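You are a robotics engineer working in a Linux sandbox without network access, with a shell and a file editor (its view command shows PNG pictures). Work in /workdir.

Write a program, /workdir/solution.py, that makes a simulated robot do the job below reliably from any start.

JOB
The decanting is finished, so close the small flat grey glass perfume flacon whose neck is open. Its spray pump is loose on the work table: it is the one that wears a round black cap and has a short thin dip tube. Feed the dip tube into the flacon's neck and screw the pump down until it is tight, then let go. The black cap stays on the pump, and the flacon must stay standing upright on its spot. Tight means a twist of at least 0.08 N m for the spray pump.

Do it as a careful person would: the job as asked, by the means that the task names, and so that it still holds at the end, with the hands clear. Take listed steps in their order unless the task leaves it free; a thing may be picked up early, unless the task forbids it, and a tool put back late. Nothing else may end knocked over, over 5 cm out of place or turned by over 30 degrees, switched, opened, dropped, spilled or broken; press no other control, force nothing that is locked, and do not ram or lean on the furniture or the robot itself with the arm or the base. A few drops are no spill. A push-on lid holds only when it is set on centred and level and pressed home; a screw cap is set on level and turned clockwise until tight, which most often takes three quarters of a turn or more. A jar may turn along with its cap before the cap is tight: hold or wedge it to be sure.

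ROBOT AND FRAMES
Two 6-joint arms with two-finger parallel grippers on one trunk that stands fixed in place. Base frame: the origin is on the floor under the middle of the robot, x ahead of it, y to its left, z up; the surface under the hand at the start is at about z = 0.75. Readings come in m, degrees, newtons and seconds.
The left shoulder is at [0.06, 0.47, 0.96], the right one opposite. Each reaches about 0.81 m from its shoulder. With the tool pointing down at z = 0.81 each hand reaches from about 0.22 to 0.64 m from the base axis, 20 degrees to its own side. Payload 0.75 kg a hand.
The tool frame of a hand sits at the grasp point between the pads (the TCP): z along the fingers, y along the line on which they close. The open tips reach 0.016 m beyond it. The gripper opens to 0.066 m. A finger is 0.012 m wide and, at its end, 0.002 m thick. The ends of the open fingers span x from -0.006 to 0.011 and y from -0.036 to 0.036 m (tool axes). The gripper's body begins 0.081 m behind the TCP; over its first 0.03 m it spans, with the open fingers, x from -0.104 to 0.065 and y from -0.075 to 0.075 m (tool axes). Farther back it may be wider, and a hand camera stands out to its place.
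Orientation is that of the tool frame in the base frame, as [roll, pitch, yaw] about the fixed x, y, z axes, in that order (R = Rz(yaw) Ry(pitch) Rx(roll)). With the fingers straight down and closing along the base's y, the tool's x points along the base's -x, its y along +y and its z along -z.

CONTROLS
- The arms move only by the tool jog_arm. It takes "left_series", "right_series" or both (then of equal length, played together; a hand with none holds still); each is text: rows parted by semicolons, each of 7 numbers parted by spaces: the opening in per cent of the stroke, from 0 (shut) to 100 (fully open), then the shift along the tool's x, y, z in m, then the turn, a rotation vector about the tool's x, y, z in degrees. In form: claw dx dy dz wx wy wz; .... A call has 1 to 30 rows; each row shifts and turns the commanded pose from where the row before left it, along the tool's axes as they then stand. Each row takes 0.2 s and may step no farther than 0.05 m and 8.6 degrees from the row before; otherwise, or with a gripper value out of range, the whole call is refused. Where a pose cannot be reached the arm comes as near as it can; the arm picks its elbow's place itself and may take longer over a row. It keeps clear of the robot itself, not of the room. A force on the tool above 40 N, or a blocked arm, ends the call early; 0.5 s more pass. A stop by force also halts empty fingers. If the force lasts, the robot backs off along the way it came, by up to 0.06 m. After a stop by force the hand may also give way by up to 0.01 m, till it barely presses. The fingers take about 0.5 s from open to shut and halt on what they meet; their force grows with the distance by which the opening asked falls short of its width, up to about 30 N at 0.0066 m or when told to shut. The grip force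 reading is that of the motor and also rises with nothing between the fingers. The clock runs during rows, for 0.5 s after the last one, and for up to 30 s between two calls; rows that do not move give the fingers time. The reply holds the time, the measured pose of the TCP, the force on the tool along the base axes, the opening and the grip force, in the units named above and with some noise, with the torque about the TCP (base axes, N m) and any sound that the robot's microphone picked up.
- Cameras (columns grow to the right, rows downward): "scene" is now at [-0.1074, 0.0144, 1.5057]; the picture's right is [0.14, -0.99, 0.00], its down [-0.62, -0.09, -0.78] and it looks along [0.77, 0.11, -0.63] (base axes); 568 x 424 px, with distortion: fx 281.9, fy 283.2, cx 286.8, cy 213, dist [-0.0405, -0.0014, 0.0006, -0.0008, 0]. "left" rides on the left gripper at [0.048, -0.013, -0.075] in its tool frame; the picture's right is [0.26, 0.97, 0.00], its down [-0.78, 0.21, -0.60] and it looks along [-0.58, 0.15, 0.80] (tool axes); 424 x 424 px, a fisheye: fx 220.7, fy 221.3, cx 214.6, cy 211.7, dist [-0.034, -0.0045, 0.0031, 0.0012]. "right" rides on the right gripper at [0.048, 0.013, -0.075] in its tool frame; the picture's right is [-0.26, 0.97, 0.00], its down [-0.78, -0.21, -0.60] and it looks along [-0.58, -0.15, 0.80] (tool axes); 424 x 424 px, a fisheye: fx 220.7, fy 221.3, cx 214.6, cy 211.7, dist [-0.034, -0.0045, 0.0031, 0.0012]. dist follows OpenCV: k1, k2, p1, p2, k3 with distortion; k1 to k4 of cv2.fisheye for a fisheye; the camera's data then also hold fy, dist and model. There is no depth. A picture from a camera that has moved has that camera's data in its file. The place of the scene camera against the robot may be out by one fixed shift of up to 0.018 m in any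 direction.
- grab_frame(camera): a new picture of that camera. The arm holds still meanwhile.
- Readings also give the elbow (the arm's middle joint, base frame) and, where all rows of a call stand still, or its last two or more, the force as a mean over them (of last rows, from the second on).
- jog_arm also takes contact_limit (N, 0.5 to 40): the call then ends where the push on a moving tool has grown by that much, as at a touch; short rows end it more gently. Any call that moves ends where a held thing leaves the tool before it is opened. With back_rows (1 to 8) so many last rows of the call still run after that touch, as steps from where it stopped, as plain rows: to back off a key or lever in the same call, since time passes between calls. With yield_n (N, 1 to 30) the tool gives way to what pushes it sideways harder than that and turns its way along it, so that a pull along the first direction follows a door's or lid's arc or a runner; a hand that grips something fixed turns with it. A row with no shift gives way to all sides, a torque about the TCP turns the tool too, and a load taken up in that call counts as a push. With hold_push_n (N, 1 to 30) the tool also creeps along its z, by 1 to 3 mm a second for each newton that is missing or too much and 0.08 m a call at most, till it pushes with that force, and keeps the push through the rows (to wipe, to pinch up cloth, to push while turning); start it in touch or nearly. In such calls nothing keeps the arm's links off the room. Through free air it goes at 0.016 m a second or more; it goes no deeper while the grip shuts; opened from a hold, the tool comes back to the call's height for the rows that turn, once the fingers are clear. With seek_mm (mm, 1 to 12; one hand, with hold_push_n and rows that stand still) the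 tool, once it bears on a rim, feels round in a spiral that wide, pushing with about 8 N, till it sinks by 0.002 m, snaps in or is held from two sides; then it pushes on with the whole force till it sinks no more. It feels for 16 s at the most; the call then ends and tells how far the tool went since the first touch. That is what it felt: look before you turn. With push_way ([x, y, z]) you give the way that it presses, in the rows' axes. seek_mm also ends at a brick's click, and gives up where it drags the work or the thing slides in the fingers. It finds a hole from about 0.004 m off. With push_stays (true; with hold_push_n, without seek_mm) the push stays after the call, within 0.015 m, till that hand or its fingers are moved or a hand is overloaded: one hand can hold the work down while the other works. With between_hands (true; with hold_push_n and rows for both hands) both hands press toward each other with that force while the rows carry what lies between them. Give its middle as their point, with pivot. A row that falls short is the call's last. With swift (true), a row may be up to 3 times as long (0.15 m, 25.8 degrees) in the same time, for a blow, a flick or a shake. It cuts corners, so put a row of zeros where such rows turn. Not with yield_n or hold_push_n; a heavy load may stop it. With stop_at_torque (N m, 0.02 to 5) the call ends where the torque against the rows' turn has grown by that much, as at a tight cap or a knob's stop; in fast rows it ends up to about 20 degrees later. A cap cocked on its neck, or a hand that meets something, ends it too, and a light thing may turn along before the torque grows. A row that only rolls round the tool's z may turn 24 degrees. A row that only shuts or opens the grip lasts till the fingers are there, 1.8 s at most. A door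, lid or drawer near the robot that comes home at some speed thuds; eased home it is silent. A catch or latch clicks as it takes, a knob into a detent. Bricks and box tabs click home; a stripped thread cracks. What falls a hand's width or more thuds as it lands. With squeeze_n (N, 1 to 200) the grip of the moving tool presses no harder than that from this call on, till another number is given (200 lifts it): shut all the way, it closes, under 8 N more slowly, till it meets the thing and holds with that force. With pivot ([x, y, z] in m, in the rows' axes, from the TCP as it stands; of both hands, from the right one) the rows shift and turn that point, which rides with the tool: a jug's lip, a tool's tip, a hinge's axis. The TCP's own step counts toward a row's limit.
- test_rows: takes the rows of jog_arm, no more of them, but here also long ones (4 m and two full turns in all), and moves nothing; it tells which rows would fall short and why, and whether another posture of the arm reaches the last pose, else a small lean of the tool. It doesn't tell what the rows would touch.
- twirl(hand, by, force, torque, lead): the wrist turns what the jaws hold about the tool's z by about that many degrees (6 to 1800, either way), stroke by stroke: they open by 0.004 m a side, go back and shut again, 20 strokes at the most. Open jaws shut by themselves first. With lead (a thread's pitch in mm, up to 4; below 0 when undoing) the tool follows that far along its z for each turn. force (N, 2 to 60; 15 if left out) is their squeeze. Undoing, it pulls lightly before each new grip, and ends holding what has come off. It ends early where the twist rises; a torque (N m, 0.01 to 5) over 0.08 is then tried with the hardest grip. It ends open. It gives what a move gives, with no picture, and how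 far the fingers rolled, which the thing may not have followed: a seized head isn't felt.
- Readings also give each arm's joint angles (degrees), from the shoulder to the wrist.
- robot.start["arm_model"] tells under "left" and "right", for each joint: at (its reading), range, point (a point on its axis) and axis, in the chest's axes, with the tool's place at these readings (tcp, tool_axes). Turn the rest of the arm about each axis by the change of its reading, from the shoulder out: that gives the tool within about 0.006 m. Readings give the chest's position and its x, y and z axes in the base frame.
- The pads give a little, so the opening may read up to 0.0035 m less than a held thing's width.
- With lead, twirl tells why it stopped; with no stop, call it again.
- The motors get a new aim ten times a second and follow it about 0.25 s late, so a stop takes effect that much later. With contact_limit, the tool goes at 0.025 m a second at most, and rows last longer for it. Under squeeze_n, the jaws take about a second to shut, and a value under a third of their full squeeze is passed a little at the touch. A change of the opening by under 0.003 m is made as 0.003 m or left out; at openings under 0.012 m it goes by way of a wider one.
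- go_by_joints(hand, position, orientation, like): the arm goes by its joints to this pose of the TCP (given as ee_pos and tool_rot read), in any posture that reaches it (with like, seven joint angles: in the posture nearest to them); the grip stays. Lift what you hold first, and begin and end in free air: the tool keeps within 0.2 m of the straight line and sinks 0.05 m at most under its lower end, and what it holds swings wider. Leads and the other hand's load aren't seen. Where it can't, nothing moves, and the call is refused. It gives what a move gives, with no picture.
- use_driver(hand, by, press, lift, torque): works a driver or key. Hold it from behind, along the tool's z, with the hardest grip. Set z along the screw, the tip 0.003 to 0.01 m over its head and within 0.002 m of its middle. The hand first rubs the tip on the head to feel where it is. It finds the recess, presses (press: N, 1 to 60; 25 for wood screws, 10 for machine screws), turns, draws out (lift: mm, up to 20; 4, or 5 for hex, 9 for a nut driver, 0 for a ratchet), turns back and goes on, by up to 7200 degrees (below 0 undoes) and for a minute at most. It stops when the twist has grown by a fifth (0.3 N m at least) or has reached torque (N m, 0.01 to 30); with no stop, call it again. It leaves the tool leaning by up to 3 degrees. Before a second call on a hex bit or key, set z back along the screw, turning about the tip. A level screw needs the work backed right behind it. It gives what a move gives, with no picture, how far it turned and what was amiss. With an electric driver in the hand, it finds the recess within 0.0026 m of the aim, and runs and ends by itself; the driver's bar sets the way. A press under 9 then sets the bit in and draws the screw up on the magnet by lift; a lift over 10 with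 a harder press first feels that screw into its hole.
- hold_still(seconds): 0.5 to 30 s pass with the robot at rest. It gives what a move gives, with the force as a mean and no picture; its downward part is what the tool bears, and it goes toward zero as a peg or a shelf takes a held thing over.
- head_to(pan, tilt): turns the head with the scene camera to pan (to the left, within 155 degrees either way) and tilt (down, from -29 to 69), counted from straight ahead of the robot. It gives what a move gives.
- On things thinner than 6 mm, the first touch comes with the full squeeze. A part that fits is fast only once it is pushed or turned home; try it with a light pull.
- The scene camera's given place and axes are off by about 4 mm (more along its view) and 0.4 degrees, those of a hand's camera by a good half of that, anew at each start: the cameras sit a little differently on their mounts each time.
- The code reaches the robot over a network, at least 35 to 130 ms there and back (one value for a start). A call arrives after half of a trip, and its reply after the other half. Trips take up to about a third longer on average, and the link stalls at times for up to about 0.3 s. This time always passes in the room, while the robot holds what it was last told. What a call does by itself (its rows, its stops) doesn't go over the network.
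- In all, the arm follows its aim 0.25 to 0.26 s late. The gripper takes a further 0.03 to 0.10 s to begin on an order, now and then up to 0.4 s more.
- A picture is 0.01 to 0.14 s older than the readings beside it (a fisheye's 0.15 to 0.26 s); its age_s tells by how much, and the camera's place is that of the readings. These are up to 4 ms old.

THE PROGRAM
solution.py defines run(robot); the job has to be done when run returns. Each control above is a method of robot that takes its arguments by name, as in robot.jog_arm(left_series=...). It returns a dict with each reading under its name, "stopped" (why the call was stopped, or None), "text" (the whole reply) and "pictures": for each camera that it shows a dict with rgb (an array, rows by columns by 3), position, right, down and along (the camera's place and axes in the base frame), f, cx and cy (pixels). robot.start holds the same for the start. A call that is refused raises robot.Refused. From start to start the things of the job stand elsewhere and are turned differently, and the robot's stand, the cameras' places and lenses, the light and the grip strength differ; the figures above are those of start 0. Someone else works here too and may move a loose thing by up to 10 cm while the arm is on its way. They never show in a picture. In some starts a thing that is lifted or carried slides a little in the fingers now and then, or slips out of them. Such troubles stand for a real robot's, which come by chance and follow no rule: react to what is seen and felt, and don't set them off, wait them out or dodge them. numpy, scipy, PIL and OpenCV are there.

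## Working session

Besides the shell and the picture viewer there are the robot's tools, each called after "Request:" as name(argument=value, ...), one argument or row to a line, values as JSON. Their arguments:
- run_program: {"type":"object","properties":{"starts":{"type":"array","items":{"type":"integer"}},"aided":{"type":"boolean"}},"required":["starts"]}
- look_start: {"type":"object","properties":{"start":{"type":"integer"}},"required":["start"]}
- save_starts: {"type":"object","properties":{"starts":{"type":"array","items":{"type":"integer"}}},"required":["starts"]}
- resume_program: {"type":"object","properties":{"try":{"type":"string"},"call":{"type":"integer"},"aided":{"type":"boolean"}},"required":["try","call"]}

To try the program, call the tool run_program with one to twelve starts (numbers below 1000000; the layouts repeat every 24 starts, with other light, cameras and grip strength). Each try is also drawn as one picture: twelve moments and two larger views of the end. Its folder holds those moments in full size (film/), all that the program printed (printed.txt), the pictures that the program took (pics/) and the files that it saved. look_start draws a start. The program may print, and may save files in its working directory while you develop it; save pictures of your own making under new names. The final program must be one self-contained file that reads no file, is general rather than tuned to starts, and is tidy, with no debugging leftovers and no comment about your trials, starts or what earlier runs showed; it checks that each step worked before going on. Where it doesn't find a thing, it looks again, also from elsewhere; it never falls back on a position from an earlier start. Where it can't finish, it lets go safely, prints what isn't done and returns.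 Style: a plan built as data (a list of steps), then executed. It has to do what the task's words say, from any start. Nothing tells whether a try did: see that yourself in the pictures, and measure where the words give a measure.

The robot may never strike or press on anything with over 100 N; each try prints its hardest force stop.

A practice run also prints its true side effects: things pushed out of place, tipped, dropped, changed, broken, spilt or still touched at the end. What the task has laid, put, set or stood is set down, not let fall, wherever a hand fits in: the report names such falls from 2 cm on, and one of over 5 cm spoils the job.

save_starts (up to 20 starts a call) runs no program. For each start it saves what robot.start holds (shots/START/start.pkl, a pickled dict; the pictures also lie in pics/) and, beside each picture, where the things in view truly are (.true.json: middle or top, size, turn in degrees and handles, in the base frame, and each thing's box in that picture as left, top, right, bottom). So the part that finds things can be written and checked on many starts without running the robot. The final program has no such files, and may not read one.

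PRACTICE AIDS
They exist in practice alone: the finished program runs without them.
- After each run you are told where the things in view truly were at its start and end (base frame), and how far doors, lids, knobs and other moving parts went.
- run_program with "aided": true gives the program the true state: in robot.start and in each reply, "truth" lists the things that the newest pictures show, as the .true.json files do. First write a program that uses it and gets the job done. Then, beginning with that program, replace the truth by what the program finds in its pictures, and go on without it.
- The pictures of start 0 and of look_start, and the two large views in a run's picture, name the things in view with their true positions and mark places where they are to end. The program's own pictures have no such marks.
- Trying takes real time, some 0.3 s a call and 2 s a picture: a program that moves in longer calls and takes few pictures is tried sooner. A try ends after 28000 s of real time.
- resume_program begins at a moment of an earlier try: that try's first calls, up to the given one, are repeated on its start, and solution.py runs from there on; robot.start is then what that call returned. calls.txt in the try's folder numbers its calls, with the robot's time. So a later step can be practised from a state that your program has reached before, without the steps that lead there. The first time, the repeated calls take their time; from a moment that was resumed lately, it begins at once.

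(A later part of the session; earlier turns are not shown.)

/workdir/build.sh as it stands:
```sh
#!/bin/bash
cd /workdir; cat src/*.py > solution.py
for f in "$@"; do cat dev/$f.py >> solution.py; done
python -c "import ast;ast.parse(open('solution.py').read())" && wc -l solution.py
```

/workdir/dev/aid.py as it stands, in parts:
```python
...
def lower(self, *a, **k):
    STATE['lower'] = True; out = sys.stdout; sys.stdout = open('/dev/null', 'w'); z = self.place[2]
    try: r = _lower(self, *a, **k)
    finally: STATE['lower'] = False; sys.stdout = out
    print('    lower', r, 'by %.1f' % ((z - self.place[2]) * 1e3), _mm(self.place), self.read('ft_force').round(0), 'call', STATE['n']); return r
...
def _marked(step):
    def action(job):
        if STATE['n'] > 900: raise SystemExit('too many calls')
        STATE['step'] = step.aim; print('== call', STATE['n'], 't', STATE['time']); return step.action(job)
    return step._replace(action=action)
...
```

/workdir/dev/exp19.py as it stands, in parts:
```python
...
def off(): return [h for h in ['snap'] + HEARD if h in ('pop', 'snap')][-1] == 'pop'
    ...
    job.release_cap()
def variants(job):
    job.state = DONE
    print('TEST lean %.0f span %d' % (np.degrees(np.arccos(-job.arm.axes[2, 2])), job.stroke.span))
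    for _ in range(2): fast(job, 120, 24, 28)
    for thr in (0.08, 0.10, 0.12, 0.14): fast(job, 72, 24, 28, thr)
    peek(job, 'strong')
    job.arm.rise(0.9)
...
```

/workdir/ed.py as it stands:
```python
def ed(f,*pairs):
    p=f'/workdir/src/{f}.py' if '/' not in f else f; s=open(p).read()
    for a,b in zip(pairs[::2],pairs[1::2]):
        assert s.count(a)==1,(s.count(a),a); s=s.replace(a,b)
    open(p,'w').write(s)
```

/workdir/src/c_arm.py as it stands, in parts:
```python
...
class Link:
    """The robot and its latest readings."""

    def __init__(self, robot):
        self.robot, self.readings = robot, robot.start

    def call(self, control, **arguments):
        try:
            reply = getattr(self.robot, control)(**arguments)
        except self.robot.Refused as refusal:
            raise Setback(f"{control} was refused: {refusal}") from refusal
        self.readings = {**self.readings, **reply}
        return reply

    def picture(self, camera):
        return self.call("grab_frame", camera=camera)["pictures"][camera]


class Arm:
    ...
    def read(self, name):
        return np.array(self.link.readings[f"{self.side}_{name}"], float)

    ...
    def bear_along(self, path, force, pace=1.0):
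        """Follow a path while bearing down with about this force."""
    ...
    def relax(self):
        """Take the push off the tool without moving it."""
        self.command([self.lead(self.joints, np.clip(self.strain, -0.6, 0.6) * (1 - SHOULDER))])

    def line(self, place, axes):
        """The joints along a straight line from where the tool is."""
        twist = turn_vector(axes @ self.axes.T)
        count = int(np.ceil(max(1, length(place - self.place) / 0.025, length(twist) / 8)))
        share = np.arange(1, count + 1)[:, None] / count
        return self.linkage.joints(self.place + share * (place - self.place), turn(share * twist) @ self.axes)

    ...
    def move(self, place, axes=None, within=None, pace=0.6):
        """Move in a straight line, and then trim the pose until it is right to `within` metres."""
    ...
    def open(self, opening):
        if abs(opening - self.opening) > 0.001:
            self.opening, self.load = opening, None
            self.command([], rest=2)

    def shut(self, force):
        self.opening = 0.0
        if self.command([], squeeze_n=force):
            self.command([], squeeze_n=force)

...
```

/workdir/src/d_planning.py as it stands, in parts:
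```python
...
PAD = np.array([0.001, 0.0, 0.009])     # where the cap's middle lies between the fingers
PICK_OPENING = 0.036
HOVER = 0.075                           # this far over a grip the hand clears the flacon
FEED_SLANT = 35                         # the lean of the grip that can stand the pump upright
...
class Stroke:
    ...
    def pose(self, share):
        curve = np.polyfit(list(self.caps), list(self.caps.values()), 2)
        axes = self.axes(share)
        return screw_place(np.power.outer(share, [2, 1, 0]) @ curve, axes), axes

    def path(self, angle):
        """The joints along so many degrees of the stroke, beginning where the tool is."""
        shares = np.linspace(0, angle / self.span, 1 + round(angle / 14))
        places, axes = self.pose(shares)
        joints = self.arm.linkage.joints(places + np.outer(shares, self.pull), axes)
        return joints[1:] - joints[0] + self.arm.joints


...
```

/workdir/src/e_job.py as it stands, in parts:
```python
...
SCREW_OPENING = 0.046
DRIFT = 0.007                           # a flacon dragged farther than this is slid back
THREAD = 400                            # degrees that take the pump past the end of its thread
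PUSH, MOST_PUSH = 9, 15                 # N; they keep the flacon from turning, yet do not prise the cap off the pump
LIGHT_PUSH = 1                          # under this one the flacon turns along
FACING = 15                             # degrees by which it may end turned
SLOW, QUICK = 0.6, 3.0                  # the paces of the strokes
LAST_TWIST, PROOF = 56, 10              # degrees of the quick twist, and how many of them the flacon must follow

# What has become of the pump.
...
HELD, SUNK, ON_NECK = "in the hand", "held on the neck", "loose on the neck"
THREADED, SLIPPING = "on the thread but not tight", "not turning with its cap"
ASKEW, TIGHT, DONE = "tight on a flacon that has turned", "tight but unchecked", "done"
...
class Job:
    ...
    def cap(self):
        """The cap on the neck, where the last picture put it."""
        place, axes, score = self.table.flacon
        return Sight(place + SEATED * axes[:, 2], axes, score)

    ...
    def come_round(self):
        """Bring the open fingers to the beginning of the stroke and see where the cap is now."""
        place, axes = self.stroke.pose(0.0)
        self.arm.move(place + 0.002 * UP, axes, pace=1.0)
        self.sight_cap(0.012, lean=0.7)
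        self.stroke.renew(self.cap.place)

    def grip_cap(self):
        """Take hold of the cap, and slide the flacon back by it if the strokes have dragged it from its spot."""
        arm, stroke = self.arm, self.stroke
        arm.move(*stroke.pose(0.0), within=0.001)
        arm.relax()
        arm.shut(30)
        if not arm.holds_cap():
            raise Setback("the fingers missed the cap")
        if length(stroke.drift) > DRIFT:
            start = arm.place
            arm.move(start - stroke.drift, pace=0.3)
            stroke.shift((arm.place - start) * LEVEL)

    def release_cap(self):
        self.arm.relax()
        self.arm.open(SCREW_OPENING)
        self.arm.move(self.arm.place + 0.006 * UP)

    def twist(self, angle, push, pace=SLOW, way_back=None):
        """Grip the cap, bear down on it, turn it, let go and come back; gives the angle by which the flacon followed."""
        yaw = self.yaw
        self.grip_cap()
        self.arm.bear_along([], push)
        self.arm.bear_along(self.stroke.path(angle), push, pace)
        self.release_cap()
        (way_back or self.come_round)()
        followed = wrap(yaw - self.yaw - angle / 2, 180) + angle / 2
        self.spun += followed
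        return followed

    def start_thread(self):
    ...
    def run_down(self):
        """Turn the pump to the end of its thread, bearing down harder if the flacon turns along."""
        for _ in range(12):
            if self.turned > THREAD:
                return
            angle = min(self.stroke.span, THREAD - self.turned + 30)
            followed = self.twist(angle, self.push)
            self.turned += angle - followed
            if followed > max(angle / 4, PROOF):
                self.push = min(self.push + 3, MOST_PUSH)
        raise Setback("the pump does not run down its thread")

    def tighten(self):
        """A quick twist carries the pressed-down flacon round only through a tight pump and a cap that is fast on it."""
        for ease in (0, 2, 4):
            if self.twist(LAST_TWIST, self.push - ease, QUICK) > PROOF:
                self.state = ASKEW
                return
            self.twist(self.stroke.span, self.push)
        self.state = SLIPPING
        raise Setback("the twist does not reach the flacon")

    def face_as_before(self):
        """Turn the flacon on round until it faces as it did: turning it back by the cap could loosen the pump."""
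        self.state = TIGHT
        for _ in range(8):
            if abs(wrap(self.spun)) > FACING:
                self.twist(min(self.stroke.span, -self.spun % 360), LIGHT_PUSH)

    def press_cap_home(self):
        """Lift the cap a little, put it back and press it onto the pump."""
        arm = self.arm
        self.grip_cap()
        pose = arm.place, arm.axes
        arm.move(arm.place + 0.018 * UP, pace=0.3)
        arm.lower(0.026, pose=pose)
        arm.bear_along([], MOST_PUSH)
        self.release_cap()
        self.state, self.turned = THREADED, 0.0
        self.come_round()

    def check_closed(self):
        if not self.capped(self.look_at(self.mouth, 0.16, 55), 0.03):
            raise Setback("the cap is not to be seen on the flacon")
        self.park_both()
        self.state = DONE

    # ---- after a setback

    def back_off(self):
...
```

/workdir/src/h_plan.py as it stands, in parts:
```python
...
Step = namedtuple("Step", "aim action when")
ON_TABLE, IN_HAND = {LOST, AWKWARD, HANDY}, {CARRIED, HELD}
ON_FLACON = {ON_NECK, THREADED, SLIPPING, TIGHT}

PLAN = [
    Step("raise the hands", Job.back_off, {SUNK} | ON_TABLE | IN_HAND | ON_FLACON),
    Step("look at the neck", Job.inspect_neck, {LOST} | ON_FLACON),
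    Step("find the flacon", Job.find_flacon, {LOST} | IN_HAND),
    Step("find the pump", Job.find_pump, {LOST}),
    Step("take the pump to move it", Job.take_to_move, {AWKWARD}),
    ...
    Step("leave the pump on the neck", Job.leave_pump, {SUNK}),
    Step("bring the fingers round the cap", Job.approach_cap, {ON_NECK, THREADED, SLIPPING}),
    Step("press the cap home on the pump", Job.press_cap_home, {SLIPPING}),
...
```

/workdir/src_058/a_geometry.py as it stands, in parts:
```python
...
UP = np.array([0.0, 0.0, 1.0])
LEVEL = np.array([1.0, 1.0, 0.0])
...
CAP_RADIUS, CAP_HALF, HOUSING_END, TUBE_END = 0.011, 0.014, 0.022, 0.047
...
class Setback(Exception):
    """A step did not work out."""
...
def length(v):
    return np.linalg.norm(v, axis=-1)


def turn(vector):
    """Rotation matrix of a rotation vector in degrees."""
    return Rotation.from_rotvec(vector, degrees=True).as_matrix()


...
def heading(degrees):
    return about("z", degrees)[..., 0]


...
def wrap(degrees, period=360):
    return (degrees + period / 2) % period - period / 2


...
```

Request:
run_program(
  starts=[69,70,73],
  aided=true,
)

```text
start 69: the program ran to its end; ended at 753 s after 587 calls; force stops 0; side effects: none; picture: runs/068_start69/film.png
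truly, at the start (base frame, m): small perfume flacon middle [0.333, -0.023, 0.776], turned -29.0 degrees; toner cap middle [0.601, -0.264, 0.918], turned 178.0 degrees; spray pump middle [0.451, 0.03, 0.76], turned -114.0 degrees; round flacon cap middle [0.474, 0.02, 0.76], turned -114.0 degrees; flacon cap middle [0.579, -0.179, 0.764], turned 93.0 degrees; toner bottle middle [0.601, -0.264, 0.835], turned 178.0 degrees; flacon cap middle [0.583, -0.071, 0.764], turned 84.0 degrees; sample cap middle [0.633, -0.239, 0.815], turned 90.0 degrees; sample cap middle [0.642, -0.261, 0.814], turned 90.0 degrees; test tube middle [0.596, 0.067, 0.832], turned 90.0 degrees; green perfume flacon middle [0.631, -0.176, 0.764], turned 93.0 degrees; white-capped sample tube middle [0.633, -0.239, 0.781], turned 90.0 degrees; dropper cap middle [0.646, -0.001, 0.806], turned 125.0 degrees; wide sample cap middle [0.658, -0.26, 0.813], turned 90.0 degrees; black perfume flacon middle [0.636, -0.077, 0.764], turned 84.0 degrees; test tube middle [0.598, 0.092, 0.832], turned 90.0 degrees
truly, at the end (base frame, m): small perfume flacon middle [0.332, -0.025, 0.776], turned 143.0 degrees; round flacon cap middle [0.332, -0.025, 0.809], turned 24.0 degrees; test tube middle [0.596, 0.067, 0.832], turned 90.0 degrees; flacon cap middle [0.583, -0.071, 0.764], turned 84.0 degrees; test tube middle [0.598, 0.092, 0.832], turned 90.0 degrees; test tube middle [0.6, 0.117, 0.832], turned 90.0 degrees; large storage basket middle [0.476, 0.482, 0.83], turned 89.0 degrees; test tube middle [0.602, 0.142, 0.832], turned 90.0 degrees; dropper cap middle [0.646, -0.001, 0.806], turned 125.0 degrees; flacon cap middle [0.579, -0.179, 0.764], turned 93.0 degrees; test tube rack middle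 [0.613, 0.104, 0.786], turned 86.0 degrees; gold-capped sample vial middle [0.627, 0.09, 0.787], turned 90.0 degrees; test tube middle [0.603, 0.167, 0.832], turned 90.0 degrees; dropper bottle middle [0.646, -0.001, 0.785], turned 125.0 degrees; white wiping cloth middle [0.475, 0.42, 0.754], its own corners [[0.538, 0.363, 0.754], [0.521, 0.492, 0.754], [0.412, 0.477, 0.754], [0.43, 0.348, 0.755]], 100% lying open; black perfume flacon middle [0.636, -0.077, 0.764], turned 84.0 degrees
done: the pump is tight on the flacon

start 70: the program ran to its end; ended at 905 s after 693 calls; force stops 0; side effects: none; picture: runs/068_start70/film.png
truly, at the start (base frame, m): small perfume flacon middle [0.34, 0.069, 0.776], turned 49.0 degrees; test tube middle [0.603, 0.167, 0.832], turned 90.0 degrees; test tube middle [0.602, 0.142, 0.832], turned 90.0 degrees; square sample cap middle [0.632, 0.165, 0.838], turned 98.0 degrees; test tube middle [0.6, 0.117, 0.832], turned 90.0 degrees; square sample cap middle [0.631, 0.14, 0.842], turned 86.0 degrees; test tube middle [0.598, 0.092, 0.832], turned 90.0 degrees; slim glass vial middle [0.63, 0.346, 0.819], turned 88.0 degrees; test tube middle [0.596, 0.067, 0.832], turned 90.0 degrees; slim glass vial middle [0.631, 0.364, 0.819], turned 88.0 degrees; large storage basket middle [0.476, 0.482, 0.83], turned 89.0 degrees; spray pump middle [0.451, 0.03, 0.76], turned -114.0 degrees; round flacon cap middle [0.474, 0.02, 0.76], turned -114.0 degrees; white wiping cloth middle [0.475, 0.42, 0.754], its own corners [[0.538, 0.363, 0.754], [0.521, 0.492, 0.754], [0.412, 0.477, 0.754], [0.43, 0.348, 0.755]], 100% lying open; yellow-capped sample vial middle [0.631, 0.14, 0.798], turned 86.0 degrees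; slim glass vial middle [0.633, 0.383, 0.819], turned 88.0 degrees
truly, at the end (base frame, m): small perfume flacon middle [0.342, 0.065, 0.776], turned -71.0 degrees; round flacon cap middle [0.342, 0.065, 0.809], turned -26.0 degrees; test tube middle [0.596, 0.067, 0.832], turned 90.0 degrees; test tube middle [0.598, 0.092, 0.832], turned 90.0 degrees; test tube middle [0.6, 0.117, 0.832], turned 90.0 degrees; test tube middle [0.602, 0.142, 0.832], turned 90.0 degrees; test tube middle [0.603, 0.167, 0.832], turned 90.0 degrees; wide sample cap middle [0.627, 0.09, 0.82], turned 90.0 degrees; test tube rack middle [0.613, 0.104, 0.786], turned 86.0 degrees; square sample cap middle [0.631, 0.14, 0.842], turned 86.0 degrees; flacon cap middle [0.583, -0.071, 0.764], turned 84.0 degrees; gold-capped sample vial middle [0.627, 0.09, 0.787], turned 90.0 degrees; square sample cap middle [0.632, 0.165, 0.838], turned 98.0 degrees; yellow-capped sample vial middle [0.631, 0.14, 0.798], turned 86.0 degrees; dropper cap middle [0.646, -0.001, 0.806], turned 125.0 degrees; red-capped sample vial middle [0.632, 0.165, 0.796], turned 98.0 degrees
done: the pump is tight on the flacon

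start 73: the program ran to its end; ended at 897 s after 661 calls; force stops 0; side effects: none; picture: runs/068_start73/film.png
truly, at the start (base frame, m): small perfume flacon middle [0.37, -0.11, 0.776], turned -68.0 degrees; round flacon cap middle [0.474, 0.02, 0.76], turned -114.0 degrees; toner cap middle [0.601, -0.264, 0.918], turned 178.0 degrees; test tube middle [0.598, 0.092, 0.832], turned 90.0 degrees; test tube middle [0.6, 0.117, 0.832], turned 90.0 degrees; test tube middle [0.596, 0.067, 0.832], turned 90.0 degrees; test tube middle [0.602, 0.142, 0.832], turned 90.0 degrees; test tube middle [0.603, 0.167, 0.832], turned 90.0 degrees; square sample cap middle [0.632, 0.165, 0.838], turned 98.0 degrees; test tube rack middle [0.613, 0.104, 0.786], turned 86.0 degrees; toner bottle middle [0.601, -0.264, 0.835], turned 178.0 degrees; dropper cap middle [0.647, 0.0, 0.806], turned 125.0 degrees; flacon cap middle [0.583, -0.071, 0.764], turned 84.0 degrees; dropper cap middle [0.666, 0.035, 0.804], turned 120.0 degrees; flacon cap middle [0.579, -0.179, 0.764], turned 93.0 degrees; dropper bottle middle [0.647, 0.0, 0.785], turned 125.0 degrees
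truly, at the end (base frame, m): small perfume flacon middle [0.372, -0.113, 0.776], turned 162.0 degrees; round flacon cap middle [0.371, -0.113, 0.81], turned -146.0 degrees; flacon cap middle [0.583, -0.071, 0.764], turned 84.0 degrees; flacon cap middle [0.579, -0.179, 0.764], turned 93.0 degrees; toner bottle middle [0.601, -0.264, 0.835], turned 178.0 degrees; test tube middle [0.596, 0.067, 0.832], turned 90.0 degrees; large storage basket middle [0.476, 0.482, 0.83], turned 89.0 degrees; green perfume flacon middle [0.631, -0.176, 0.764], turned 93.0 degrees; black perfume flacon middle [0.636, -0.077, 0.764], turned 84.0 degrees; dropper cap middle [0.647, 0.0, 0.806], turned 125.0 degrees; test tube middle [0.598, 0.092, 0.832], turned 90.0 degrees; dropper bottle middle [0.647, 0.0, 0.785], turned 125.0 degrees; test tube middle [0.6, 0.117, 0.832], turned 90.0 degrees; wide sample cap middle [0.627, 0.09, 0.82], turned 90.0 degrees; white wiping cloth middle [0.475, 0.42, 0.754], its own corners [[0.538, 0.364, 0.754], [0.52, 0.492, 0.754], [0.411, 0.477, 0.754], [0.429, 0.348, 0.755]], 100% lying open; dropper cap middle [0.666, 0.035, 0.804], turned 120.0 degrees
truly, parts that move: silver button slides from 0 (shut) to 3 (open) mm: -0 at the start, -0 to -0 on the way, -0 at the end
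done: the pump is tight on the flacon
```

```bash
cd /workdir; for s in 69 70 73; do echo == $s; grep -E "TEST|setback" runs/068_start$s/debug.txt | grep -v keys | sed 's/stopped in //; s/: the torque grew[a-z ]*//'| cut -c1-170; done
```

```text
== 69
TEST lean 2 span 150
TEST slow rel -69 fl -57.0 [0.337, -0.024, 0.776] cap [0.337, -0.023, 0.83] 2
TEST   back ['snap', 'pop', 'snap'] 0.809
TEST    fast 120 8 18 thr None --- hand 120 in 4.0 s cap 110 fl 2 moved [ 0. -1.] F [ 8. 13. 18.] [ 6. 11. 17.] T0 -0.02 
TEST step 8 rel -58 fl -58.0 [0.338, -0.023, 0.776] cap [0.339, -0.024, 0.823] 1
TEST   back ['snap', 'pop', 'snap'] 0.809
TEST    fast 120 14 18 thr None --- hand 119 in 2.8 s cap 80 fl 30 moved [-1. -4.] F [ 6.  8. 19.] [ 9. 16. 11.] T0 -0.08 
TEST step 14 rel -58 fl -100.0 [0.349, -0.017, 0.776] cap [0.346, -0.017, 0.828] 4
TEST   back ['snap', 'pop', 'snap'] 0.809
TEST    fast 120 24 18 thr None --- hand 120 in 2.0 s cap 98 fl 63 moved [-5. -4.] F [ 1.  3. 16.] [5. 9. 6.] T0 0.00 
TEST step 24 rel -58 fl -164.0 [0.333, -0.026, 0.776] cap [0.333, -0.026, 0.823] 1
TEST   back ['snap', 'pop', 'snap'] 0.809
TEST    fast 120 24 18 thr None --- hand 120 in 2.0 s cap 89 fl 50 moved [-1.  0.] F [ 5. 10. 19.] [ 8. 15.  8.] T0 -0.04 
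TEST step 24 rel -58 fl 143.0 [0.331, -0.025, 0.776] cap [0.333, -0.025, 0.821] 1
TEST   back ['snap', 'pop', 'snap'] 0.809
TEST jog_arm was refused: row 1 steps farther than a row can; nothing moved
== 70
TEST lean 2 span 150
TEST slow rel 26 fl 44.0 [0.352, 0.073, 0.776] cap [0.35, 0.072, 0.827] 3
TEST   back ['snap', 'pop', 'snap'] 0.809
TEST    fast 120 8 18 thr None --- hand 119 in 4.0 s cap 100 fl 8 moved [-2.  2.] F [-3.  1. 18.] [-2.  7. 14.] T0 0.00 
TEST step 8 rel 35 fl 37.0 [0.346, 0.068, 0.776] cap [0.346, 0.069, 0.822] 3
TEST   back ['snap', 'pop', 'snap'] 0.809
TEST    fast 120 14 18 thr None --- hand 120 in 2.8 s cap 101 fl 36 moved [-2.  5.] F [-3.  1. 19.] [ 11. -13.  10.] T0 0.04 
TEST step 14 rel 36 fl 2.0 [0.346, 0.072, 0.776] cap [0.344, 0.072, 0.826] 1
TEST   back ['snap', 'pop', 'snap'] 0.809
TEST    fast 120 24 18 thr None --- hand 119 in 2.0 s cap 99 fl 64 moved [-7.  0.] F [ 2. -4. 17.] [ 8. -9. 16.] T0 -0.02 
TEST step 24 rel 36 fl -63.0 [0.34, 0.07, 0.776] cap [0.341, 0.07, 0.821] 0
TEST   back ['snap', 'pop'] 0.81
TEST    fast 120 24 18 thr None --- hand 120 in 2.0 s cap 113 fl 0 moved [0. 0.] F [-2.  2. 18.] [ 0. -1. 15.] T0 -0.03 POP
TEST step 24 no pop
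TEST jog_arm was refused: row 1 steps farther than a row can; nothing moved
== 73
TEST lean 4 span 150
TEST slow rel 46 fl -81.0 [0.373, -0.111, 0.776] cap [0.373, -0.11, 0.826] 2
TEST   back ['snap', 'pop'] 0.819
TEST    fast 120 8 18 thr None --- hand 120 in 4.0 s cap 108 fl 6 moved [-5. -5.] F [ 6.  7. 19.] [12. 14. 10.] T0 -0.02 
TEST step 8 rel 55 fl -87.0 [0.367, -0.116, 0.776] cap [0.367, -0.115, 0.825] 2
TEST   back ['snap', 'pop'] 0.82
TEST    fast 120 14 18 thr None --- hand 120 in 2.9 s cap 116 fl 3 moved [-4. -4.] F [-3. -3. 18.] [ 7. 11.  3.] T0 0.00 POP
TEST step 14 no pop
TEST    fast 120 24 18 thr None --- hand 120 in 2.0 s cap 99 fl 53 moved [-12. -12.] F [ 5.  8. 16.] [10. 12. 10.] T0 -0.02 
TEST step 24 rel 57 fl -148.0 [0.369, -0.111, 0.776] cap [0.37, -0.11, 0.827] 1
TEST   back ['snap', 'pop', 'snap'] 0.809
TEST    fast 120 24 18 thr None --- hand 120 in 2.0 s cap 96 fl 51 moved [-5. -1.] F [ 8. 11. 20.] [10. 14.  8.] T0 -0.08 
TEST step 24 rel 58 fl 163.0 [0.368, -0.11, 0.776] cap [0.368, -0.109, 0.828] 3
TEST   back ['snap', 'pop', 'snap'] 0.81
TEST jog_arm was refused: row 1 steps farther than a row can; nothing moved
```

```bash
cd /workdir; cp -r src src_068; cat ed.py; python - <<'EOF'
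from ed import ed
ed('c_arm', '''    """The robot and its latest readings."""

    def __init__(self, robot):
        self.robot, self.readings = robot, robot.start
''', '''    """The robot and its latest readings."""

    def __init__(self, robot):
        self.robot, self.readings = robot, robot.start
        self.popped = False         # a push-on cap was heard to pop off and has not snapped home since
''', '''        self.readings = {**self.readings, **reply}
        return reply
''', '''        self.readings = {**self.readings, **reply}
        pop, snap = (str(reply.get("heard")).rfind(sound) for sound in ("pop", "snap"))
        self.popped = self.popped if pop == snap else pop > snap
        return reply
''')
ed('d_planning', '''    def path(self, angle):
        """The joints along so many degrees of the stroke, beginning where the tool is."""
        shares = np.linspace(0, angle / self.span, 1 + round(angle / 14))
        places, axes = self.pose(shares)
        joints = self.arm.linkage.joints(places + np.outer(shares, self.pull), axes)
''', '''    def path(self, share, angle):
        """The joints along so many degrees of the stroke, from the share of it at which the tool stands."""
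        shares = share + np.linspace(0, angle / self.span, 1 + max(round(abs(angle) / 14), 1))
        places, axes = self.pose(shares)
        joints = self.arm.linkage.joints(places + np.outer(shares, self.pull * (angle > 0)), axes)
''')
ed('e_job', '''PUSH, MOST_PUSH = 9, 15                 # N; they keep the flacon from turning, yet do not prise the cap off the pump
LIGHT_PUSH = 1                          # under this one the flacon turns along
FACING = 15                             # degrees by which it may end turned
SLOW, QUICK = 0.6, 3.0                  # the paces of the strokes
LAST_TWIST, PROOF = 56, 10              # degrees of the quick twist, and how many of them the flacon must follow
''', '''PUSH, FIRM_PUSH = 9, 17                 # N; they keep the flacon from turning, yet do not prise the cap off the pump
PULL = -3                               # this takes the flacon's weight off the table
FACING = 12                             # degrees by which the flacon may end turned
SLOW, QUICK = 0.6, 3.0                  # the paces of the strokes
LAST_TWIST, PROOF = 98, 10              # degrees of a quick twist, and how many of them the flacon must follow
''', '''    def grip_cap(self):
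        """Take hold of the cap, and slide the flacon back by it if the strokes have dragged it from its spot."""
        arm, stroke = self.arm, self.stroke
        arm.move(*stroke.pose(0.0), within=0.001)
''', '''    def grip_cap(self, share):
        """Take hold of the cap, and slide the flacon back by it if the strokes have dragged it from its spot."""
        arm, stroke = self.arm, self.stroke
        arm.move(*stroke.pose(share), within=0.001)
''', '''        yaw = self.yaw
        self.grip_cap()
        self.arm.bear_along([], push)
        self.arm.bear_along(self.stroke.path(angle), push, pace)
        self.release_cap()
        (way_back or self.come_round)()
        followed = wrap(yaw - self.yaw - angle / 2, 180) + angle / 2
        self.spun += followed
        return followed
''', '''        arm, yaw, span = self.arm, self.yaw, self.stroke.span
        angle = np.clip(angle, -span, span)
        share = max(-angle / span, 0)
        self.grip_cap(share)
        arm.bear_along([], push)
        arm.bear_along(self.stroke.path(share, angle), push, pace)
        if push < 0:
            arm.lower(0.008)
        self.release_cap()
        (way_back or self.come_round)()
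        followed = wrap(yaw - self.yaw - angle / 2, 180) + angle / 2
        self.spun = wrap(self.spun + followed)
        if self.link.popped:
            self.state = SLIPPING
            raise Setback("the cap has come loose on the pump")
        return followed
''', '''                self.push = min(self.push + 3, MOST_PUSH)''', '''                self.push = min(self.push + 3, FIRM_PUSH)''')
s = open('src/e_job.py').read()
a = s.index('    def tighten(self):'); b = s.index('    def check_closed(self):')
s = s[:a] + '''    def tighten(self):
        """The cap slips on the pump in a slow twist and passes a quick one on.

        That carries the pressed-down flacon round against the table's friction only once the pump is home."""
        for ease in (0, 3, 6, 9):
            if self.twist(LAST_TWIST, FIRM_PUSH - ease, QUICK) > PROOF:
                self.twist(LAST_TWIST, FIRM_PUSH, QUICK)
                self.state = ASKEW
                return
        self.state = SLIPPING
        raise Setback("the twist does not reach the flacon")

    def face_as_before(self):
        """Turn the flacon back with its weight taken off the table, so that no twist reaches the thread."""
        for _ in range(5):
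            if abs(self.spun) > FACING or length(self.stroke.drift) > DRIFT:
                self.twist(-self.spun, PULL)
        self.state = TIGHT

    def press_cap_home(self):
        """Press on the cap's top with shut fingers, which sets it level."""
        arm, (place, axes) = self.arm, self.stroke.pose(0.0)
        over = place + (CAP_HALF + 0.008) * UP + (axes @ PAD - axes @ FINGERTIP) * LEVEL
        arm.move(over, axes, 0.002)
        arm.shut(30)
        if not arm.lower(0.016):
            raise Setback("the cap is not under the fingers")
        arm.bear_along([], FIRM_PUSH)
        arm.relax()
        arm.move(over, axes)
        arm.open(SCREW_OPENING)
        self.come_round()
        if self.link.popped:
            raise Setback("the cap does not snap home")
        self.state = ON_NECK

''' + s[b:]
open('src/e_job.py', 'w').write(s)
ed('d_planning', '''PICK_OPENING = 0.036
''', '''FINGERTIP = np.array([0.0025, 0.0, 0.016])
PICK_OPENING = 0.036
''')
ed('h_plan', '''ON_FLACON = {ON_NECK, THREADED, SLIPPING, TIGHT}''', '''UNFINISHED = {ON_NECK, THREADED, SLIPPING, ASKEW}
ON_FLACON = UNFINISHED | {TIGHT}''', '''Job.approach_cap, {ON_NECK, THREADED, SLIPPING}),''', '''Job.approach_cap, UNFINISHED),''')
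EOF
python - <<'EOF'
s=open('/workdir/dev/exp19.py').read()
a=s.index('def variants(job)')
s=s[:a]+'''def pop_cap(job):
    arm = job.arm; st = job.stroke
    if STATE.get('popped'): return
    STATE['popped'] = True
    for force, tilt, which in ((15, 8, 1), (15, 12, 1), (20, 12, 0), (20, 16, 1), (25, 16, 0)):
        shares = np.linspace(0, 1, 11); share = shares[np.argmax(np.abs(st.axes(shares)[:, :, 1] @ heading(job.yaw)))]
        place, axes = st.pose(share)
        arm.move(place + 0.003 * UP, axes, 0.002); arm.move(place - 0.004 * UP, axes, 0.001); arm.open(0.028); arm.lower(0.016)
        arm.shut(30); start, axes = arm.place, arm.axes
        arm.bear_along([], force)
        way = axes[:, which]; pivot = job.cap.place - 0.014 * UP
        for sign in (1, -1):
            R = turn(way * tilt * sign); arm.bear_along(arm.line(pivot + R @ (start - pivot), R @ axes), force, 0.5)
            if off(): break
        arm.relax(); arm.move(start + 0.002 * UP, axes)
        job.release_cap(); arm.move(arm.place + 0.008 * UP); job.come_round()
        if off(): print('TEST popped', STATE['truth']); return
PLAN.insert([s.aim for s in PLAN].index('tighten the pump'), _marked(Step('pop', pop_cap, {THREADED})))
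'''
open('/workdir/dev/exp21.py','w').write(s)
EOF
cd /workdir; cat t_s.py; ./build.sh aid
```

```text
def ed(f,*pairs):
    p=f'/workdir/src/{f}.py' if '/' not in f else f; s=open(p).read()
    for a,b in zip(pairs[::2],pairs[1::2]):
        assert s.count(a)==1,(s.count(a),a); s=s.replace(a,b)
    open(p,'w').write(s)
"per-stroke summary: t_s.py 032_start50 ..."
import sys,re,glob,pickle,numpy as np
np.set_printoptions(precision=2,suppress=True,linewidth=200,floatmode='fixed',sign=' ')
for d in sorted(sum([glob.glob(f'runs/{a}*') for a in sys.argv[1:]],[])):
    t=open(f'{d}/debug.txt').read(); L,P=pickle.load(open(f'{d}/log.pkl','rb'))
    B=[e for e in L if e['op']=='bear']
    print(d[5:],re.findall('mounting (.*)',t),re.findall('== (call.*)',t)[-1], *['\n   '+re.sub(' +',' ',l.strip())[:100] for l in t.splitlines() if re.match('setback|TEST',l)][:8])
    pics=sorted(n for n in P if 'C' in P[n].get('truth',{}) and 'F' in P[n]['truth'])
    groups=[]
    for e in B:
        if e['rows']==0: groups.append([])
        groups[-1].append(e)
    tot=0
    for k,g in enumerate(groups):
        a=P[max(n for n in pics if n<g[0]['n'])]['truth']; later=[n for n in pics if n>g[-1]['n']]
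        if not later: continue
        b=P[min(later)]['truth']; c=(a['C'][1]-b['C'][1]+60)%360-60; f=(a['F'][1]-b['F'][1]+60)%360-60; est=(re.findall(r'twist followed (\S+)',t)+['?']*30)[k]; tot+=c-f
        if k==0: print('   %s lean %.0f grip %.0f'%(g[0]['side'],np.degrees(np.arccos(-g[0]['axes'][2,2])),g[0]['grip']))
        print('   cap %3d fl %3d (%3s) tot %3d z%d'%(c,f,est,tot,b['C'][0][2]*1e3+.5),'mv',((b['F'][0]-a['F'][0])*1e3).round().astype(int)[:2],'T',np.array([100*e['T'].mean(0)@e['axes'][:,2] for e in g]).round().astype(int),'Fz',np.array([e['F'][2] for e in g]).round().astype(int),'dz %.0f'%((g[-1]['place'][2]-g[0]['place'][2])*1e3))
    if groups: F0,F1=P[pics[0]]['truth']['F'],P[pics[-1]]['truth']['F']; print('   END turned %d moved %.0f'%((F0[1]-F1[1]+180)%360-180,1e3*np.linalg.norm(F0[0]-F1[0])))
1886 solution.py
```

```bash
cd /workdir; sed -i 's/(a\[.F.\]\[1\]-b\[.F.\]\[1\]+60)%360-60/(a["F"][1]-b["F"][1]+180)%360-180/' t_s.py; ./build.sh aid exp21
```

```text
1992 solution.py
```

Request:
run_program(
  starts=[74,75,76,77],
  aided=true,
)

```text
start 74: the program ran to its end; ended at 603 s after 422 calls; force stops 0; side effects: none; picture: runs/069_start74/film.png
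truly, at the start (base frame, m): small perfume flacon middle [0.291, -0.074, 0.776], turned -40.0 degrees; round flacon cap middle [0.474, 0.02, 0.76], turned -114.0 degrees; toner cap middle [0.601, -0.264, 0.918], turned 178.0 degrees; test tube middle [0.598, 0.092, 0.832], turned 90.0 degrees; test tube middle [0.596, 0.067, 0.832], turned 90.0 degrees; test tube middle [0.6, 0.117, 0.832], turned 90.0 degrees; test tube middle [0.602, 0.142, 0.832], turned 90.0 degrees; test tube middle [0.603, 0.167, 0.832], turned 90.0 degrees; flacon cap middle [0.579, -0.179, 0.764], turned 93.0 degrees; toner bottle middle [0.601, -0.264, 0.835], turned 178.0 degrees; square sample cap middle [0.632, 0.165, 0.838], turned 98.0 degrees; flacon cap middle [0.583, -0.071, 0.764], turned 84.0 degrees; test tube rack middle [0.613, 0.104, 0.786], turned 86.0 degrees; sample cap middle [0.633, -0.239, 0.815], turned 90.0 degrees; dropper cap middle [0.646, -0.001, 0.806], turned 125.0 degrees; dropper cap middle [0.666, 0.034, 0.804], turned 120.0 degrees
truly, at the end (base frame, m): small perfume flacon middle [0.298, -0.077, 0.776], turned -35.0 degrees; large storage basket middle [0.476, 0.482, 0.83], turned 89.0 degrees; lettered box lid middle [0.472, -0.504, 0.778], turned 91.0 degrees; toner cap middle [0.601, -0.264, 0.918], turned 178.0 degrees; flat gift box middle [0.472, -0.504, 0.77], turned 91.0 degrees; round flacon cap middle [0.298, -0.077, 0.809], turned 172.0 degrees; toner bottle middle [0.601, -0.264, 0.835], turned 178.0 degrees; slim glass vial middle [0.631, 0.364, 0.819], turned 88.0 degrees; slim glass vial middle [0.63, 0.346, 0.819], turned 88.0 degrees; sample cap middle [0.633, -0.239, 0.815], turned 90.0 degrees; test tube middle [0.603, 0.167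, 0.832], turned 90.0 degrees; sample cap middle [0.642, -0.261, 0.814], turned 90.0 degrees; flacon cap middle [0.579, -0.179, 0.764], turned 93.0 degrees; test tube middle [0.602, 0.142, 0.832], turned 90.0 degrees; wide sample cap middle [0.658, -0.26, 0.813], turned 90.0 degrees; white-capped sample tube middle [0.633, -0.239, 0.781], turned 90.0 degrees
done: the pump is tight on the flacon

start 75: the program ran to its end; ended at 671 s after 456 calls; force stops 0; side effects: none; picture: runs/069_start75/film.png
truly, at the start (base frame, m): small perfume flacon middle [0.439, 0.066, 0.776], turned -93.0 degrees; test tube middle [0.603, 0.217, 0.832], turned 90.0 degrees; test tube middle [0.602, 0.192, 0.832], turned 90.0 degrees; test tube middle [0.6, 0.167, 0.832], turned 90.0 degrees; test tube middle [0.598, 0.142, 0.832], turned 90.0 degrees; test tube middle [0.596, 0.117, 0.832], turned 90.0 degrees; spray pump middle [0.474, 0.082, 0.76], turned -164.0 degrees; round flacon cap middle [0.481, 0.058, 0.76], turned -164.0 degrees; test tube rack middle [0.613, 0.154, 0.786], turned 86.0 degrees; white wiping cloth middle [0.475, 0.47, 0.754], its own corners [[0.538, 0.413, 0.754], [0.521, 0.542, 0.754], [0.412, 0.527, 0.754], [0.43, 0.398, 0.755]], 100% lying open; slim glass vial middle [0.63, 0.396, 0.819], turned 88.0 degrees; slim glass vial middle [0.631, 0.414, 0.819], turned 88.0 degrees; dropper cap middle [0.646, 0.049, 0.806], turned 125.0 degrees; large storage basket middle [0.476, 0.532, 0.83], turned 89.0 degrees; dropper cap middle [0.666, 0.084, 0.804], turned 120.0 degrees; slim glass vial middle [0.633, 0.433, 0.819], turned 88.0 degrees
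truly, at the end (base frame, m): small perfume flacon middle [0.433, 0.061, 0.776], turned -76.0 degrees; lettered box lid middle [0.472, -0.454, 0.778], turned 91.0 degrees; large storage basket middle [0.476, 0.532, 0.83], turned 89.0 degrees; flat gift box middle [0.472, -0.454, 0.77], turned 91.0 degrees; toner cap middle [0.601, -0.214, 0.918], turned 178.0 degrees; sample cap middle [0.49, 0.6, 0.818], turned 90.0 degrees; test tube middle [0.603, 0.217, 0.832], turned 90.0 degrees; round flacon cap middle [0.433, 0.061, 0.809], turned 169.0 degrees; slim glass vial middle [0.63, 0.396, 0.819], turned 88.0 degrees; test tube middle [0.602, 0.192, 0.832], turned 90.0 degrees; slim glass vial middle [0.631, 0.414, 0.819], turned 88.0 degrees; toner bottle middle [0.601, -0.214, 0.835], turned 178.0 degrees; slim glass vial middle [0.633, 0.433, 0.819], turned 88.0 degrees; test tube middle [0.6, 0.167, 0.832], turned 90.0 degrees; slim glass vial middle [0.635, 0.452, 0.819], turned 88.0 degrees; slim glass vial middle [0.637, 0.471, 0.819], turned 88.0 degrees
done: the pump is tight on the flacon

start 76: the program ran to its end; ended at 524 s after 397 calls; force stops 0; side effects: none; picture: runs/069_start76/film.png
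truly, at the start (base frame, m): small perfume flacon middle [0.444, 0.059, 0.776], turned 131.0 degrees; test tube middle [0.653, 0.217, 0.832], turned 90.0 degrees; test tube middle [0.652, 0.192, 0.832], turned 90.0 degrees; test tube middle [0.65, 0.167, 0.832], turned 90.0 degrees; round flacon cap middle [0.524, 0.07, 0.76], turned -114.0 degrees; test tube middle [0.648, 0.142, 0.832], turned 90.0 degrees; test tube middle [0.646, 0.117, 0.832], turned 90.0 degrees; large storage basket middle [0.526, 0.532, 0.83], turned 89.0 degrees; white wiping cloth middle [0.525, 0.47, 0.754], its own corners [[0.588, 0.413, 0.754], [0.571, 0.542, 0.754], [0.462, 0.527, 0.754], [0.48, 0.398, 0.755]], 100% lying open; toner cap middle [0.651, -0.214, 0.918], turned 178.0 degrees; test tube rack middle [0.663, 0.154, 0.786], turned 86.0 degrees
truly, at the end (base frame, m): small perfume flacon middle [0.448, 0.052, 0.776], turned 133.0 degrees; lettered box lid middle [0.522, -0.454, 0.778], turned 91.0 degrees; large storage basket middle [0.526, 0.532, 0.83], turned 89.0 degrees; flat gift box middle [0.522, -0.454, 0.77], turned 91.0 degrees; white wiping cloth middle [0.525, 0.47, 0.754], its own corners [[0.588, 0.413, 0.754], [0.571, 0.542, 0.754], [0.462, 0.527, 0.754], [0.48, 0.398, 0.755]], 100% lying open; toner cap middle [0.651, -0.214, 0.918], turned 178.0 degrees; round flacon cap middle [0.448, 0.052, 0.809], turned -132.0 degrees; test tube middle [0.653, 0.217, 0.832], turned 90.0 degrees
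done: the pump is tight on the flacon

start 77: the program ran to its end; ended at 507 s after 365 calls; force stops 0; side effects: none; picture: runs/069_start77/film.png
truly, at the start (base frame, m): small perfume flacon middle [0.419, -0.123, 0.776], turned -173.0 degrees; round flacon cap middle [0.524, -0.03, 0.76], turned -114.0 degrees; toner cap middle [0.651, -0.314, 0.918], turned 178.0 degrees; test tube middle [0.65, 0.067, 0.832], turned 90.0 degrees; test tube middle [0.648, 0.042, 0.832], turned 90.0 degrees; test tube middle [0.652, 0.092, 0.832], turned 90.0 degrees; test tube middle [0.646, 0.017, 0.832], turned 90.0 degrees; test tube middle [0.653, 0.117, 0.832], turned 90.0 degrees; toner bottle middle [0.651, -0.314, 0.835], turned 178.0 degrees; test tube rack middle [0.663, 0.054, 0.786], turned 86.0 degrees; flacon cap middle [0.629, -0.229, 0.764], turned 93.0 degrees; sample cap middle [0.683, -0.289, 0.815], turned 90.0 degrees; flacon cap middle [0.633, -0.121, 0.764], turned 84.0 degrees; dropper cap middle [0.697, -0.05, 0.806], turned 125.0 degrees; white wiping cloth middle [0.525, 0.37, 0.754], its own corners [[0.588, 0.314, 0.754], [0.57, 0.442, 0.754], [0.461, 0.427, 0.754], [0.479, 0.298, 0.755]], 100% lying open; dropper cap middle [0.716, -0.015, 0.804], turned 120.0 degrees
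truly, at the end (base frame, m): small perfume flacon middle [0.43, -0.123, 0.776], turned -173.0 degrees; large storage basket middle [0.526, 0.432, 0.83], turned 89.0 degrees; sample cap middle [0.54, 0.5, 0.818], turned 90.0 degrees; round flacon cap middle [0.43, -0.123, 0.809], turned -137.0 degrees; sample cap middle [0.565, 0.475, 0.818], turned 90.0 degrees; toner cap middle [0.651, -0.314, 0.918], turned 178.0 degrees; lettered box lid middle [0.522, -0.554, 0.778], turned 91.0 degrees; flat gift box middle [0.522, -0.554, 0.77], turned 91.0 degrees; toner bottle middle [0.651, -0.314, 0.835], turned 178.0 degrees
truly, parts that move: silver button slides from 0 (shut) to 3 (open) mm: -0 at the start, -0 to -0 on the way, -0 at the end
done: the pump is tight on the flacon
```

```bash
cd /workdir; export OMP_NUM_THREADS=1; python t_s.py 069 | cut -c1-120; for s in 74 75 76 77; do echo == $s; grep -E "TEXT heard|^press|lower" runs/069_start$s/debug.txt | sed -n '/heard/,$p' | cut -c1-110; done
```

```text
069_start74 ['[ 1.  -0.8 -4.5]', '[1.2 1.5 2.6]'] call 418 t 594.7 
   TEST keys ['stopped', 'text', 'time', 'chest position', 'chest axes', 'head pan, tilt', 'heard', 'tr 
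   TEST popped {'F': (array([ 0.292, -0.078, 0.776]), -46.0, 0), 'C': (array([ 0.292, -0.078, 0.81 ]),  
   setback: the cap has come loose on the pump
   right lean 3 grip 27
   cap 149 fl   2 (  1) tot 147 z810 mv [ 1 -4] T [  0 -11] Fz [ 12  11] dz -1
   cap 149 fl   1 (  1) tot 295 z809 mv [ 1 -3] T [-2  0] Fz [ 12  14] dz -1
   cap 149 fl   3 (  2) tot 441 z809 mv [-1  5] T [ 10 -17] Fz [ 11  16] dz -1
   cap 133 fl   2 (  5) tot 572 z809 mv [ 0  0] T [ 1 -7] Fz [ 15  13] dz -1
   cap  -1 fl  -1 (  1) tot 572 z810 mv [ 1 -3] T [  4 -10] Fz [ 17  13] dz 1
   cap  97 fl   1 (  5) tot 668 z810 mv [ 0 -1] T [-3 -3] Fz [ 16  18] dz -0
   cap   0 fl   0 (  3) tot 668 z809 mv [-1  2] T [-7] Fz [ 18] dz 0
   cap 138 fl   4 (  9) tot 802 z809 mv [ 2 -1] T [ -1 -19] Fz [ 16  14] dz -1
   cap 149 fl   4 ( 24) tot 947 z809 mv [ 2 -2] T [-5 -3] Fz [ 14  17] dz -0
   cap 149 fl   3 ( 32) tot 1093 z809 mv [ 6 -2] T [-4 -3] Fz [ 14  16] dz -0
   cap 138 fl   5 (-88) tot 1226 z809 mv [-8  2] T [  5 -17] Fz [ 12  16] dz -0
   cap  80 fl  24 (  ?) tot 1282 z809 mv [-2 -3] T [ -1 -11] Fz [ 18  16] dz -3
   cap  89 fl  34 (  ?) tot 1337 z809 mv [-1 -3] T [ 0 -4] Fz [ 15  17] dz -1
   cap 271 fl -86 (  ?) tot 1694 z809 mv [ 8  9] T [ 2 -1] Fz [-10  -5] dz 3
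   END turned -5 moved 8
069_start75 ['[ 0.7  2.9 -0.9]', '[-3.4 -1.1  6.1]'] call 452 t 661.8 
   TEST keys ['stopped', 'text', 'time', 'chest position', 'chest axes', 'head pan, tilt', 'heard', 'tr 
   TEST popped {'F': (array([0.431, 0.066, 0.776]), -98.0, 0), 'C': (array([0.431, 0.066, 0.81 ]), 156. 
   setback: the cap has come loose on the pump
   left lean 2 grip 24
   cap 153 fl   1 ( -0) tot 152 z810 mv [ 0 -1] T [ 1 -1] Fz [ 14   5] dz -1
   cap 150 fl   1 (  3) tot 301 z809 mv [-1  2] T [-3 -3] Fz [ 14   9] dz -3
   cap 150 fl   6 (  3) tot 445 z809 mv [ 2 -1] T [ 3 -2] Fz [ 16  11] dz -1
   cap 133 fl   7 (  7) tot 571 z809 mv [ 1  1] T [-2 -6] Fz [ 16  11] dz -3
   cap  -3 fl  -3 ( 14) tot 571 z809 mv [-2 -1] T [ 2  4  5] Fz [ 21  14   7] dz -0
   cap  -2 fl   1 ( 38) tot 568 z810 mv [ 0 -1] T [ 1 -6 -1] Fz [ 21  15   7] dz -1
   cap  90 fl  -2 ( 25) tot 660 z810 mv [ 0  0] T [ 1  0] Fz [ 18  14] dz -5
   cap   0 fl   0 ( 31) tot 660 z809 mv [ 0  0] T [ 3] Fz [ 18] dz 0
   cap 142 fl  13 (  6) tot 789 z809 mv [ 4 -3] T [ 2 -6] Fz [ 12   7] dz -2
   cap 149 fl  37 ( 30) tot 901 z809 mv [ 2  5] T [ -1 -12] Fz [14 -6] dz -0
   cap 149 fl  25 ( 49) tot 1025 z809 mv [-4 -3] T [ 0 -1] Fz [13 -1] dz -0
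   cap 150 fl  29 (145) tot 1146 z809 mv [-1  4] T [ 3 -6] Fz [ 12   0] dz -1
   cap  74 fl   6 (  ?) tot 1214 z809 mv [ 2  0] T [ 2 -3] Fz [ 10  12] dz 0
   cap  83 fl  35 (  ?) tot 1262 z809 mv [ 0  3] T [ 0 -7] Fz [ 16  11] dz -5
   cap  84 fl  48 (  ?) tot 1298 z809 mv [-5 -5] T [ 3 -9] Fz [ 14  12] dz -6
   cap 146 fl 147 (  ?) tot 1297 z809 mv [ 4 -6] T [ 9 -6] Fz [-8 -6] dz 14
   END turned -17 moved 8
069_start76 ['[ 2.5 -0.2 -1.7]', '[ 2.5 -1.3 -0.7]'] call 393 t 514.4 
   TEST keys ['stopped', 'text', 'time', 'chest position', 'chest axes', 'head pan, tilt', 'heard', 'tr 
   TEST popped {'F': (array([0.458, 0.059, 0.776]), 115.0, 0), 'C': (array([0.458, 0.059, 0.81 ]), 22.0
   left lean 7 grip 33
   cap 149 fl  -1 ( -1) tot 150 z810 mv [ 0  0] T [ 3  2] Fz [ 12   8] dz -0
   cap 150 fl   1 (  2) tot 299 z809 mv [ 0  0] T [ 0 -5] Fz [ 15   8] dz 0
   cap 149 fl   5 (  5) tot 443 z809 mv [ 0  0] T [ 7  0] Fz [ 11   7] dz 0
   cap 137 fl   9 (  9) tot 571 z809 mv [ 2 -2] T [ 0 -1] Fz [ 10   8] dz 1
   cap   0 fl   0 (  7) tot 571 z809 mv [ 6  2] T [ 4  1 -4] Fz [ 19  12   7] dz 1
   cap   0 fl   0 ( 38) tot 571 z809 mv [ 5  2] T [ 4 -6  3] Fz [ 19  13   8] dz -0
   cap  -1 fl   0 ( 41) tot 570 z810 mv [ 0  1] T [ 10   8] Fz [ 16  14] dz 4
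   cap  84 fl   9 (-97) tot 645 z809 mv [-14  -1] T [ 2  3] Fz [ 15  14] dz -3
   cap  85 fl  37 ( -4) tot 693 z809 mv [ 0 -3] T [ 1  6] Fz [ 17  12] dz -1
   cap  89 fl  39 (  ?) tot 743 z809 mv [-1 -1] T [ 11   0] Fz [ 17  16] dz -0
   cap 260 fl -100 (  ?) tot 1103 z809 mv [-1 -8] T [ 5 -3] Fz [-8  0] dz 4
   cap  -4 fl  -3 (  ?) tot 1102 z809 mv [ 6  6] T [ 2 -2] Fz [-10   0] dz 4
   END turned -2 moved 8
069_start77 ['[ 3.3  1.2 -0.4]', '[-1.1 -0.2  0.7]'] call 361 t 498.6 
   TEST keys ['stopped', 'text', 'time', 'chest position', 'chest axes', 'head pan, tilt', 'heard', 'tr 
   TEST popped {'F': (array([ 0.425, -0.129, 0.776]), 170.0, 0), 'C': (array([ 0.425, -0.129, 0.81 ]), 
   right lean 2 grip 33
   cap 149 fl  11 (  9) tot 138 z810 mv [ 0 -3] T [ 0 -8] Fz [15 -3] dz -0
   cap 149 fl   0 (  1) tot 287 z809 mv [ 1  0] T [ 7 -2] Fz [ 11   6] dz -1
   cap 150 fl   4 (  2) tot 433 z809 mv [-1 -2] T [ 5 -9] Fz [ 10   4] dz -0
   cap 131 fl   2 (  2) tot 562 z809 mv [ 0 -1] T [ 4 -8] Fz [ 11  12] dz -0
   cap   3 fl  -2 ( 19) tot 567 z810 mv [ 3  1] T [-2  8] Fz [ 16  15] dz 0
   cap  80 fl  19 (  8) tot 628 z809 mv [-2 -2] T [ 7  1] Fz [ 17  16] dz -4
   cap  67 fl   8 (-36) tot 687 z809 mv [-1  5] T [ 5 -8] Fz [ 17  13] dz -7
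   cap -41 fl -41 ( -6) tot 687 z809 mv [ 10   2] T [ 7 -1] Fz [-9 -6] dz 3
   cap  -4 fl  -4 (  4) tot 687 z809 mv [-3  1] T [ 7  4] Fz [-6 -8] dz 3
   cap   2 fl   2 ( -4) tot 687 z809 mv [ 2  2] T [ 4 -3] Fz [-9 -7] dz 3
   cap  -2 fl  -2 (  0) tot 687 z809 mv [-2 -1] T [ 7  7] Fz [-10  -8] dz 4
   cap   2 fl   1 (  ?) tot 688 z809 mv [ 1 -1] T [ 1 -4] Fz [-10  -7] dz 3
   END turned 0 moved 11
== 74
  [242] TEXT heard: pop
press the cap home on the pump
    lower True by 7.5 [289.6 -77.1 839.2] [ 2.  5. 15.] call 300
    lower False by 8.5 [295.7 -77.2 823.4] [ 4.  9. 16.] call 410
== 75
  [266] TEXT heard: pop
press the cap home on the pump
    lower True by 8.8 [436.   74.2 840.9] [ 10. -12.  12.] call 323
  [325] TEXT heard: snap
    lower False by 7.8 [431.6  68.8 825.5] [-18.  18.   1.] call 444
== 76
  [308] TEXT heard: pop
  [326] TEXT heard: snap
    lower False by 7.5 [442.8  45.  821.7] [ 5. -6.  6.] call 364
    lower True by 6.5 [447.1  49.6 824.8] [ 5. -6. 13.] call 386
== 77
  [230] TEXT heard: pop
  [246] TEXT heard: snap
    lower True by 6.5 [ 428.9 -118.5  817.8] [ 0. -1.  9.] call 277
    lower True by 5.3 [ 426.6 -118.3  818.2] [ 7.  6. 11.] call 296
    lower True by 6.2 [ 428.4 -116.5  818.4] [ 6.  5. 11.] call 317
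    lower False by 7.4 [ 427.2 -117.2  818.4] [3. 3. 4.] call 332
    lower True by 5.6 [ 427.2 -117.8  818.9] [16. 12. 13.] call 353
```

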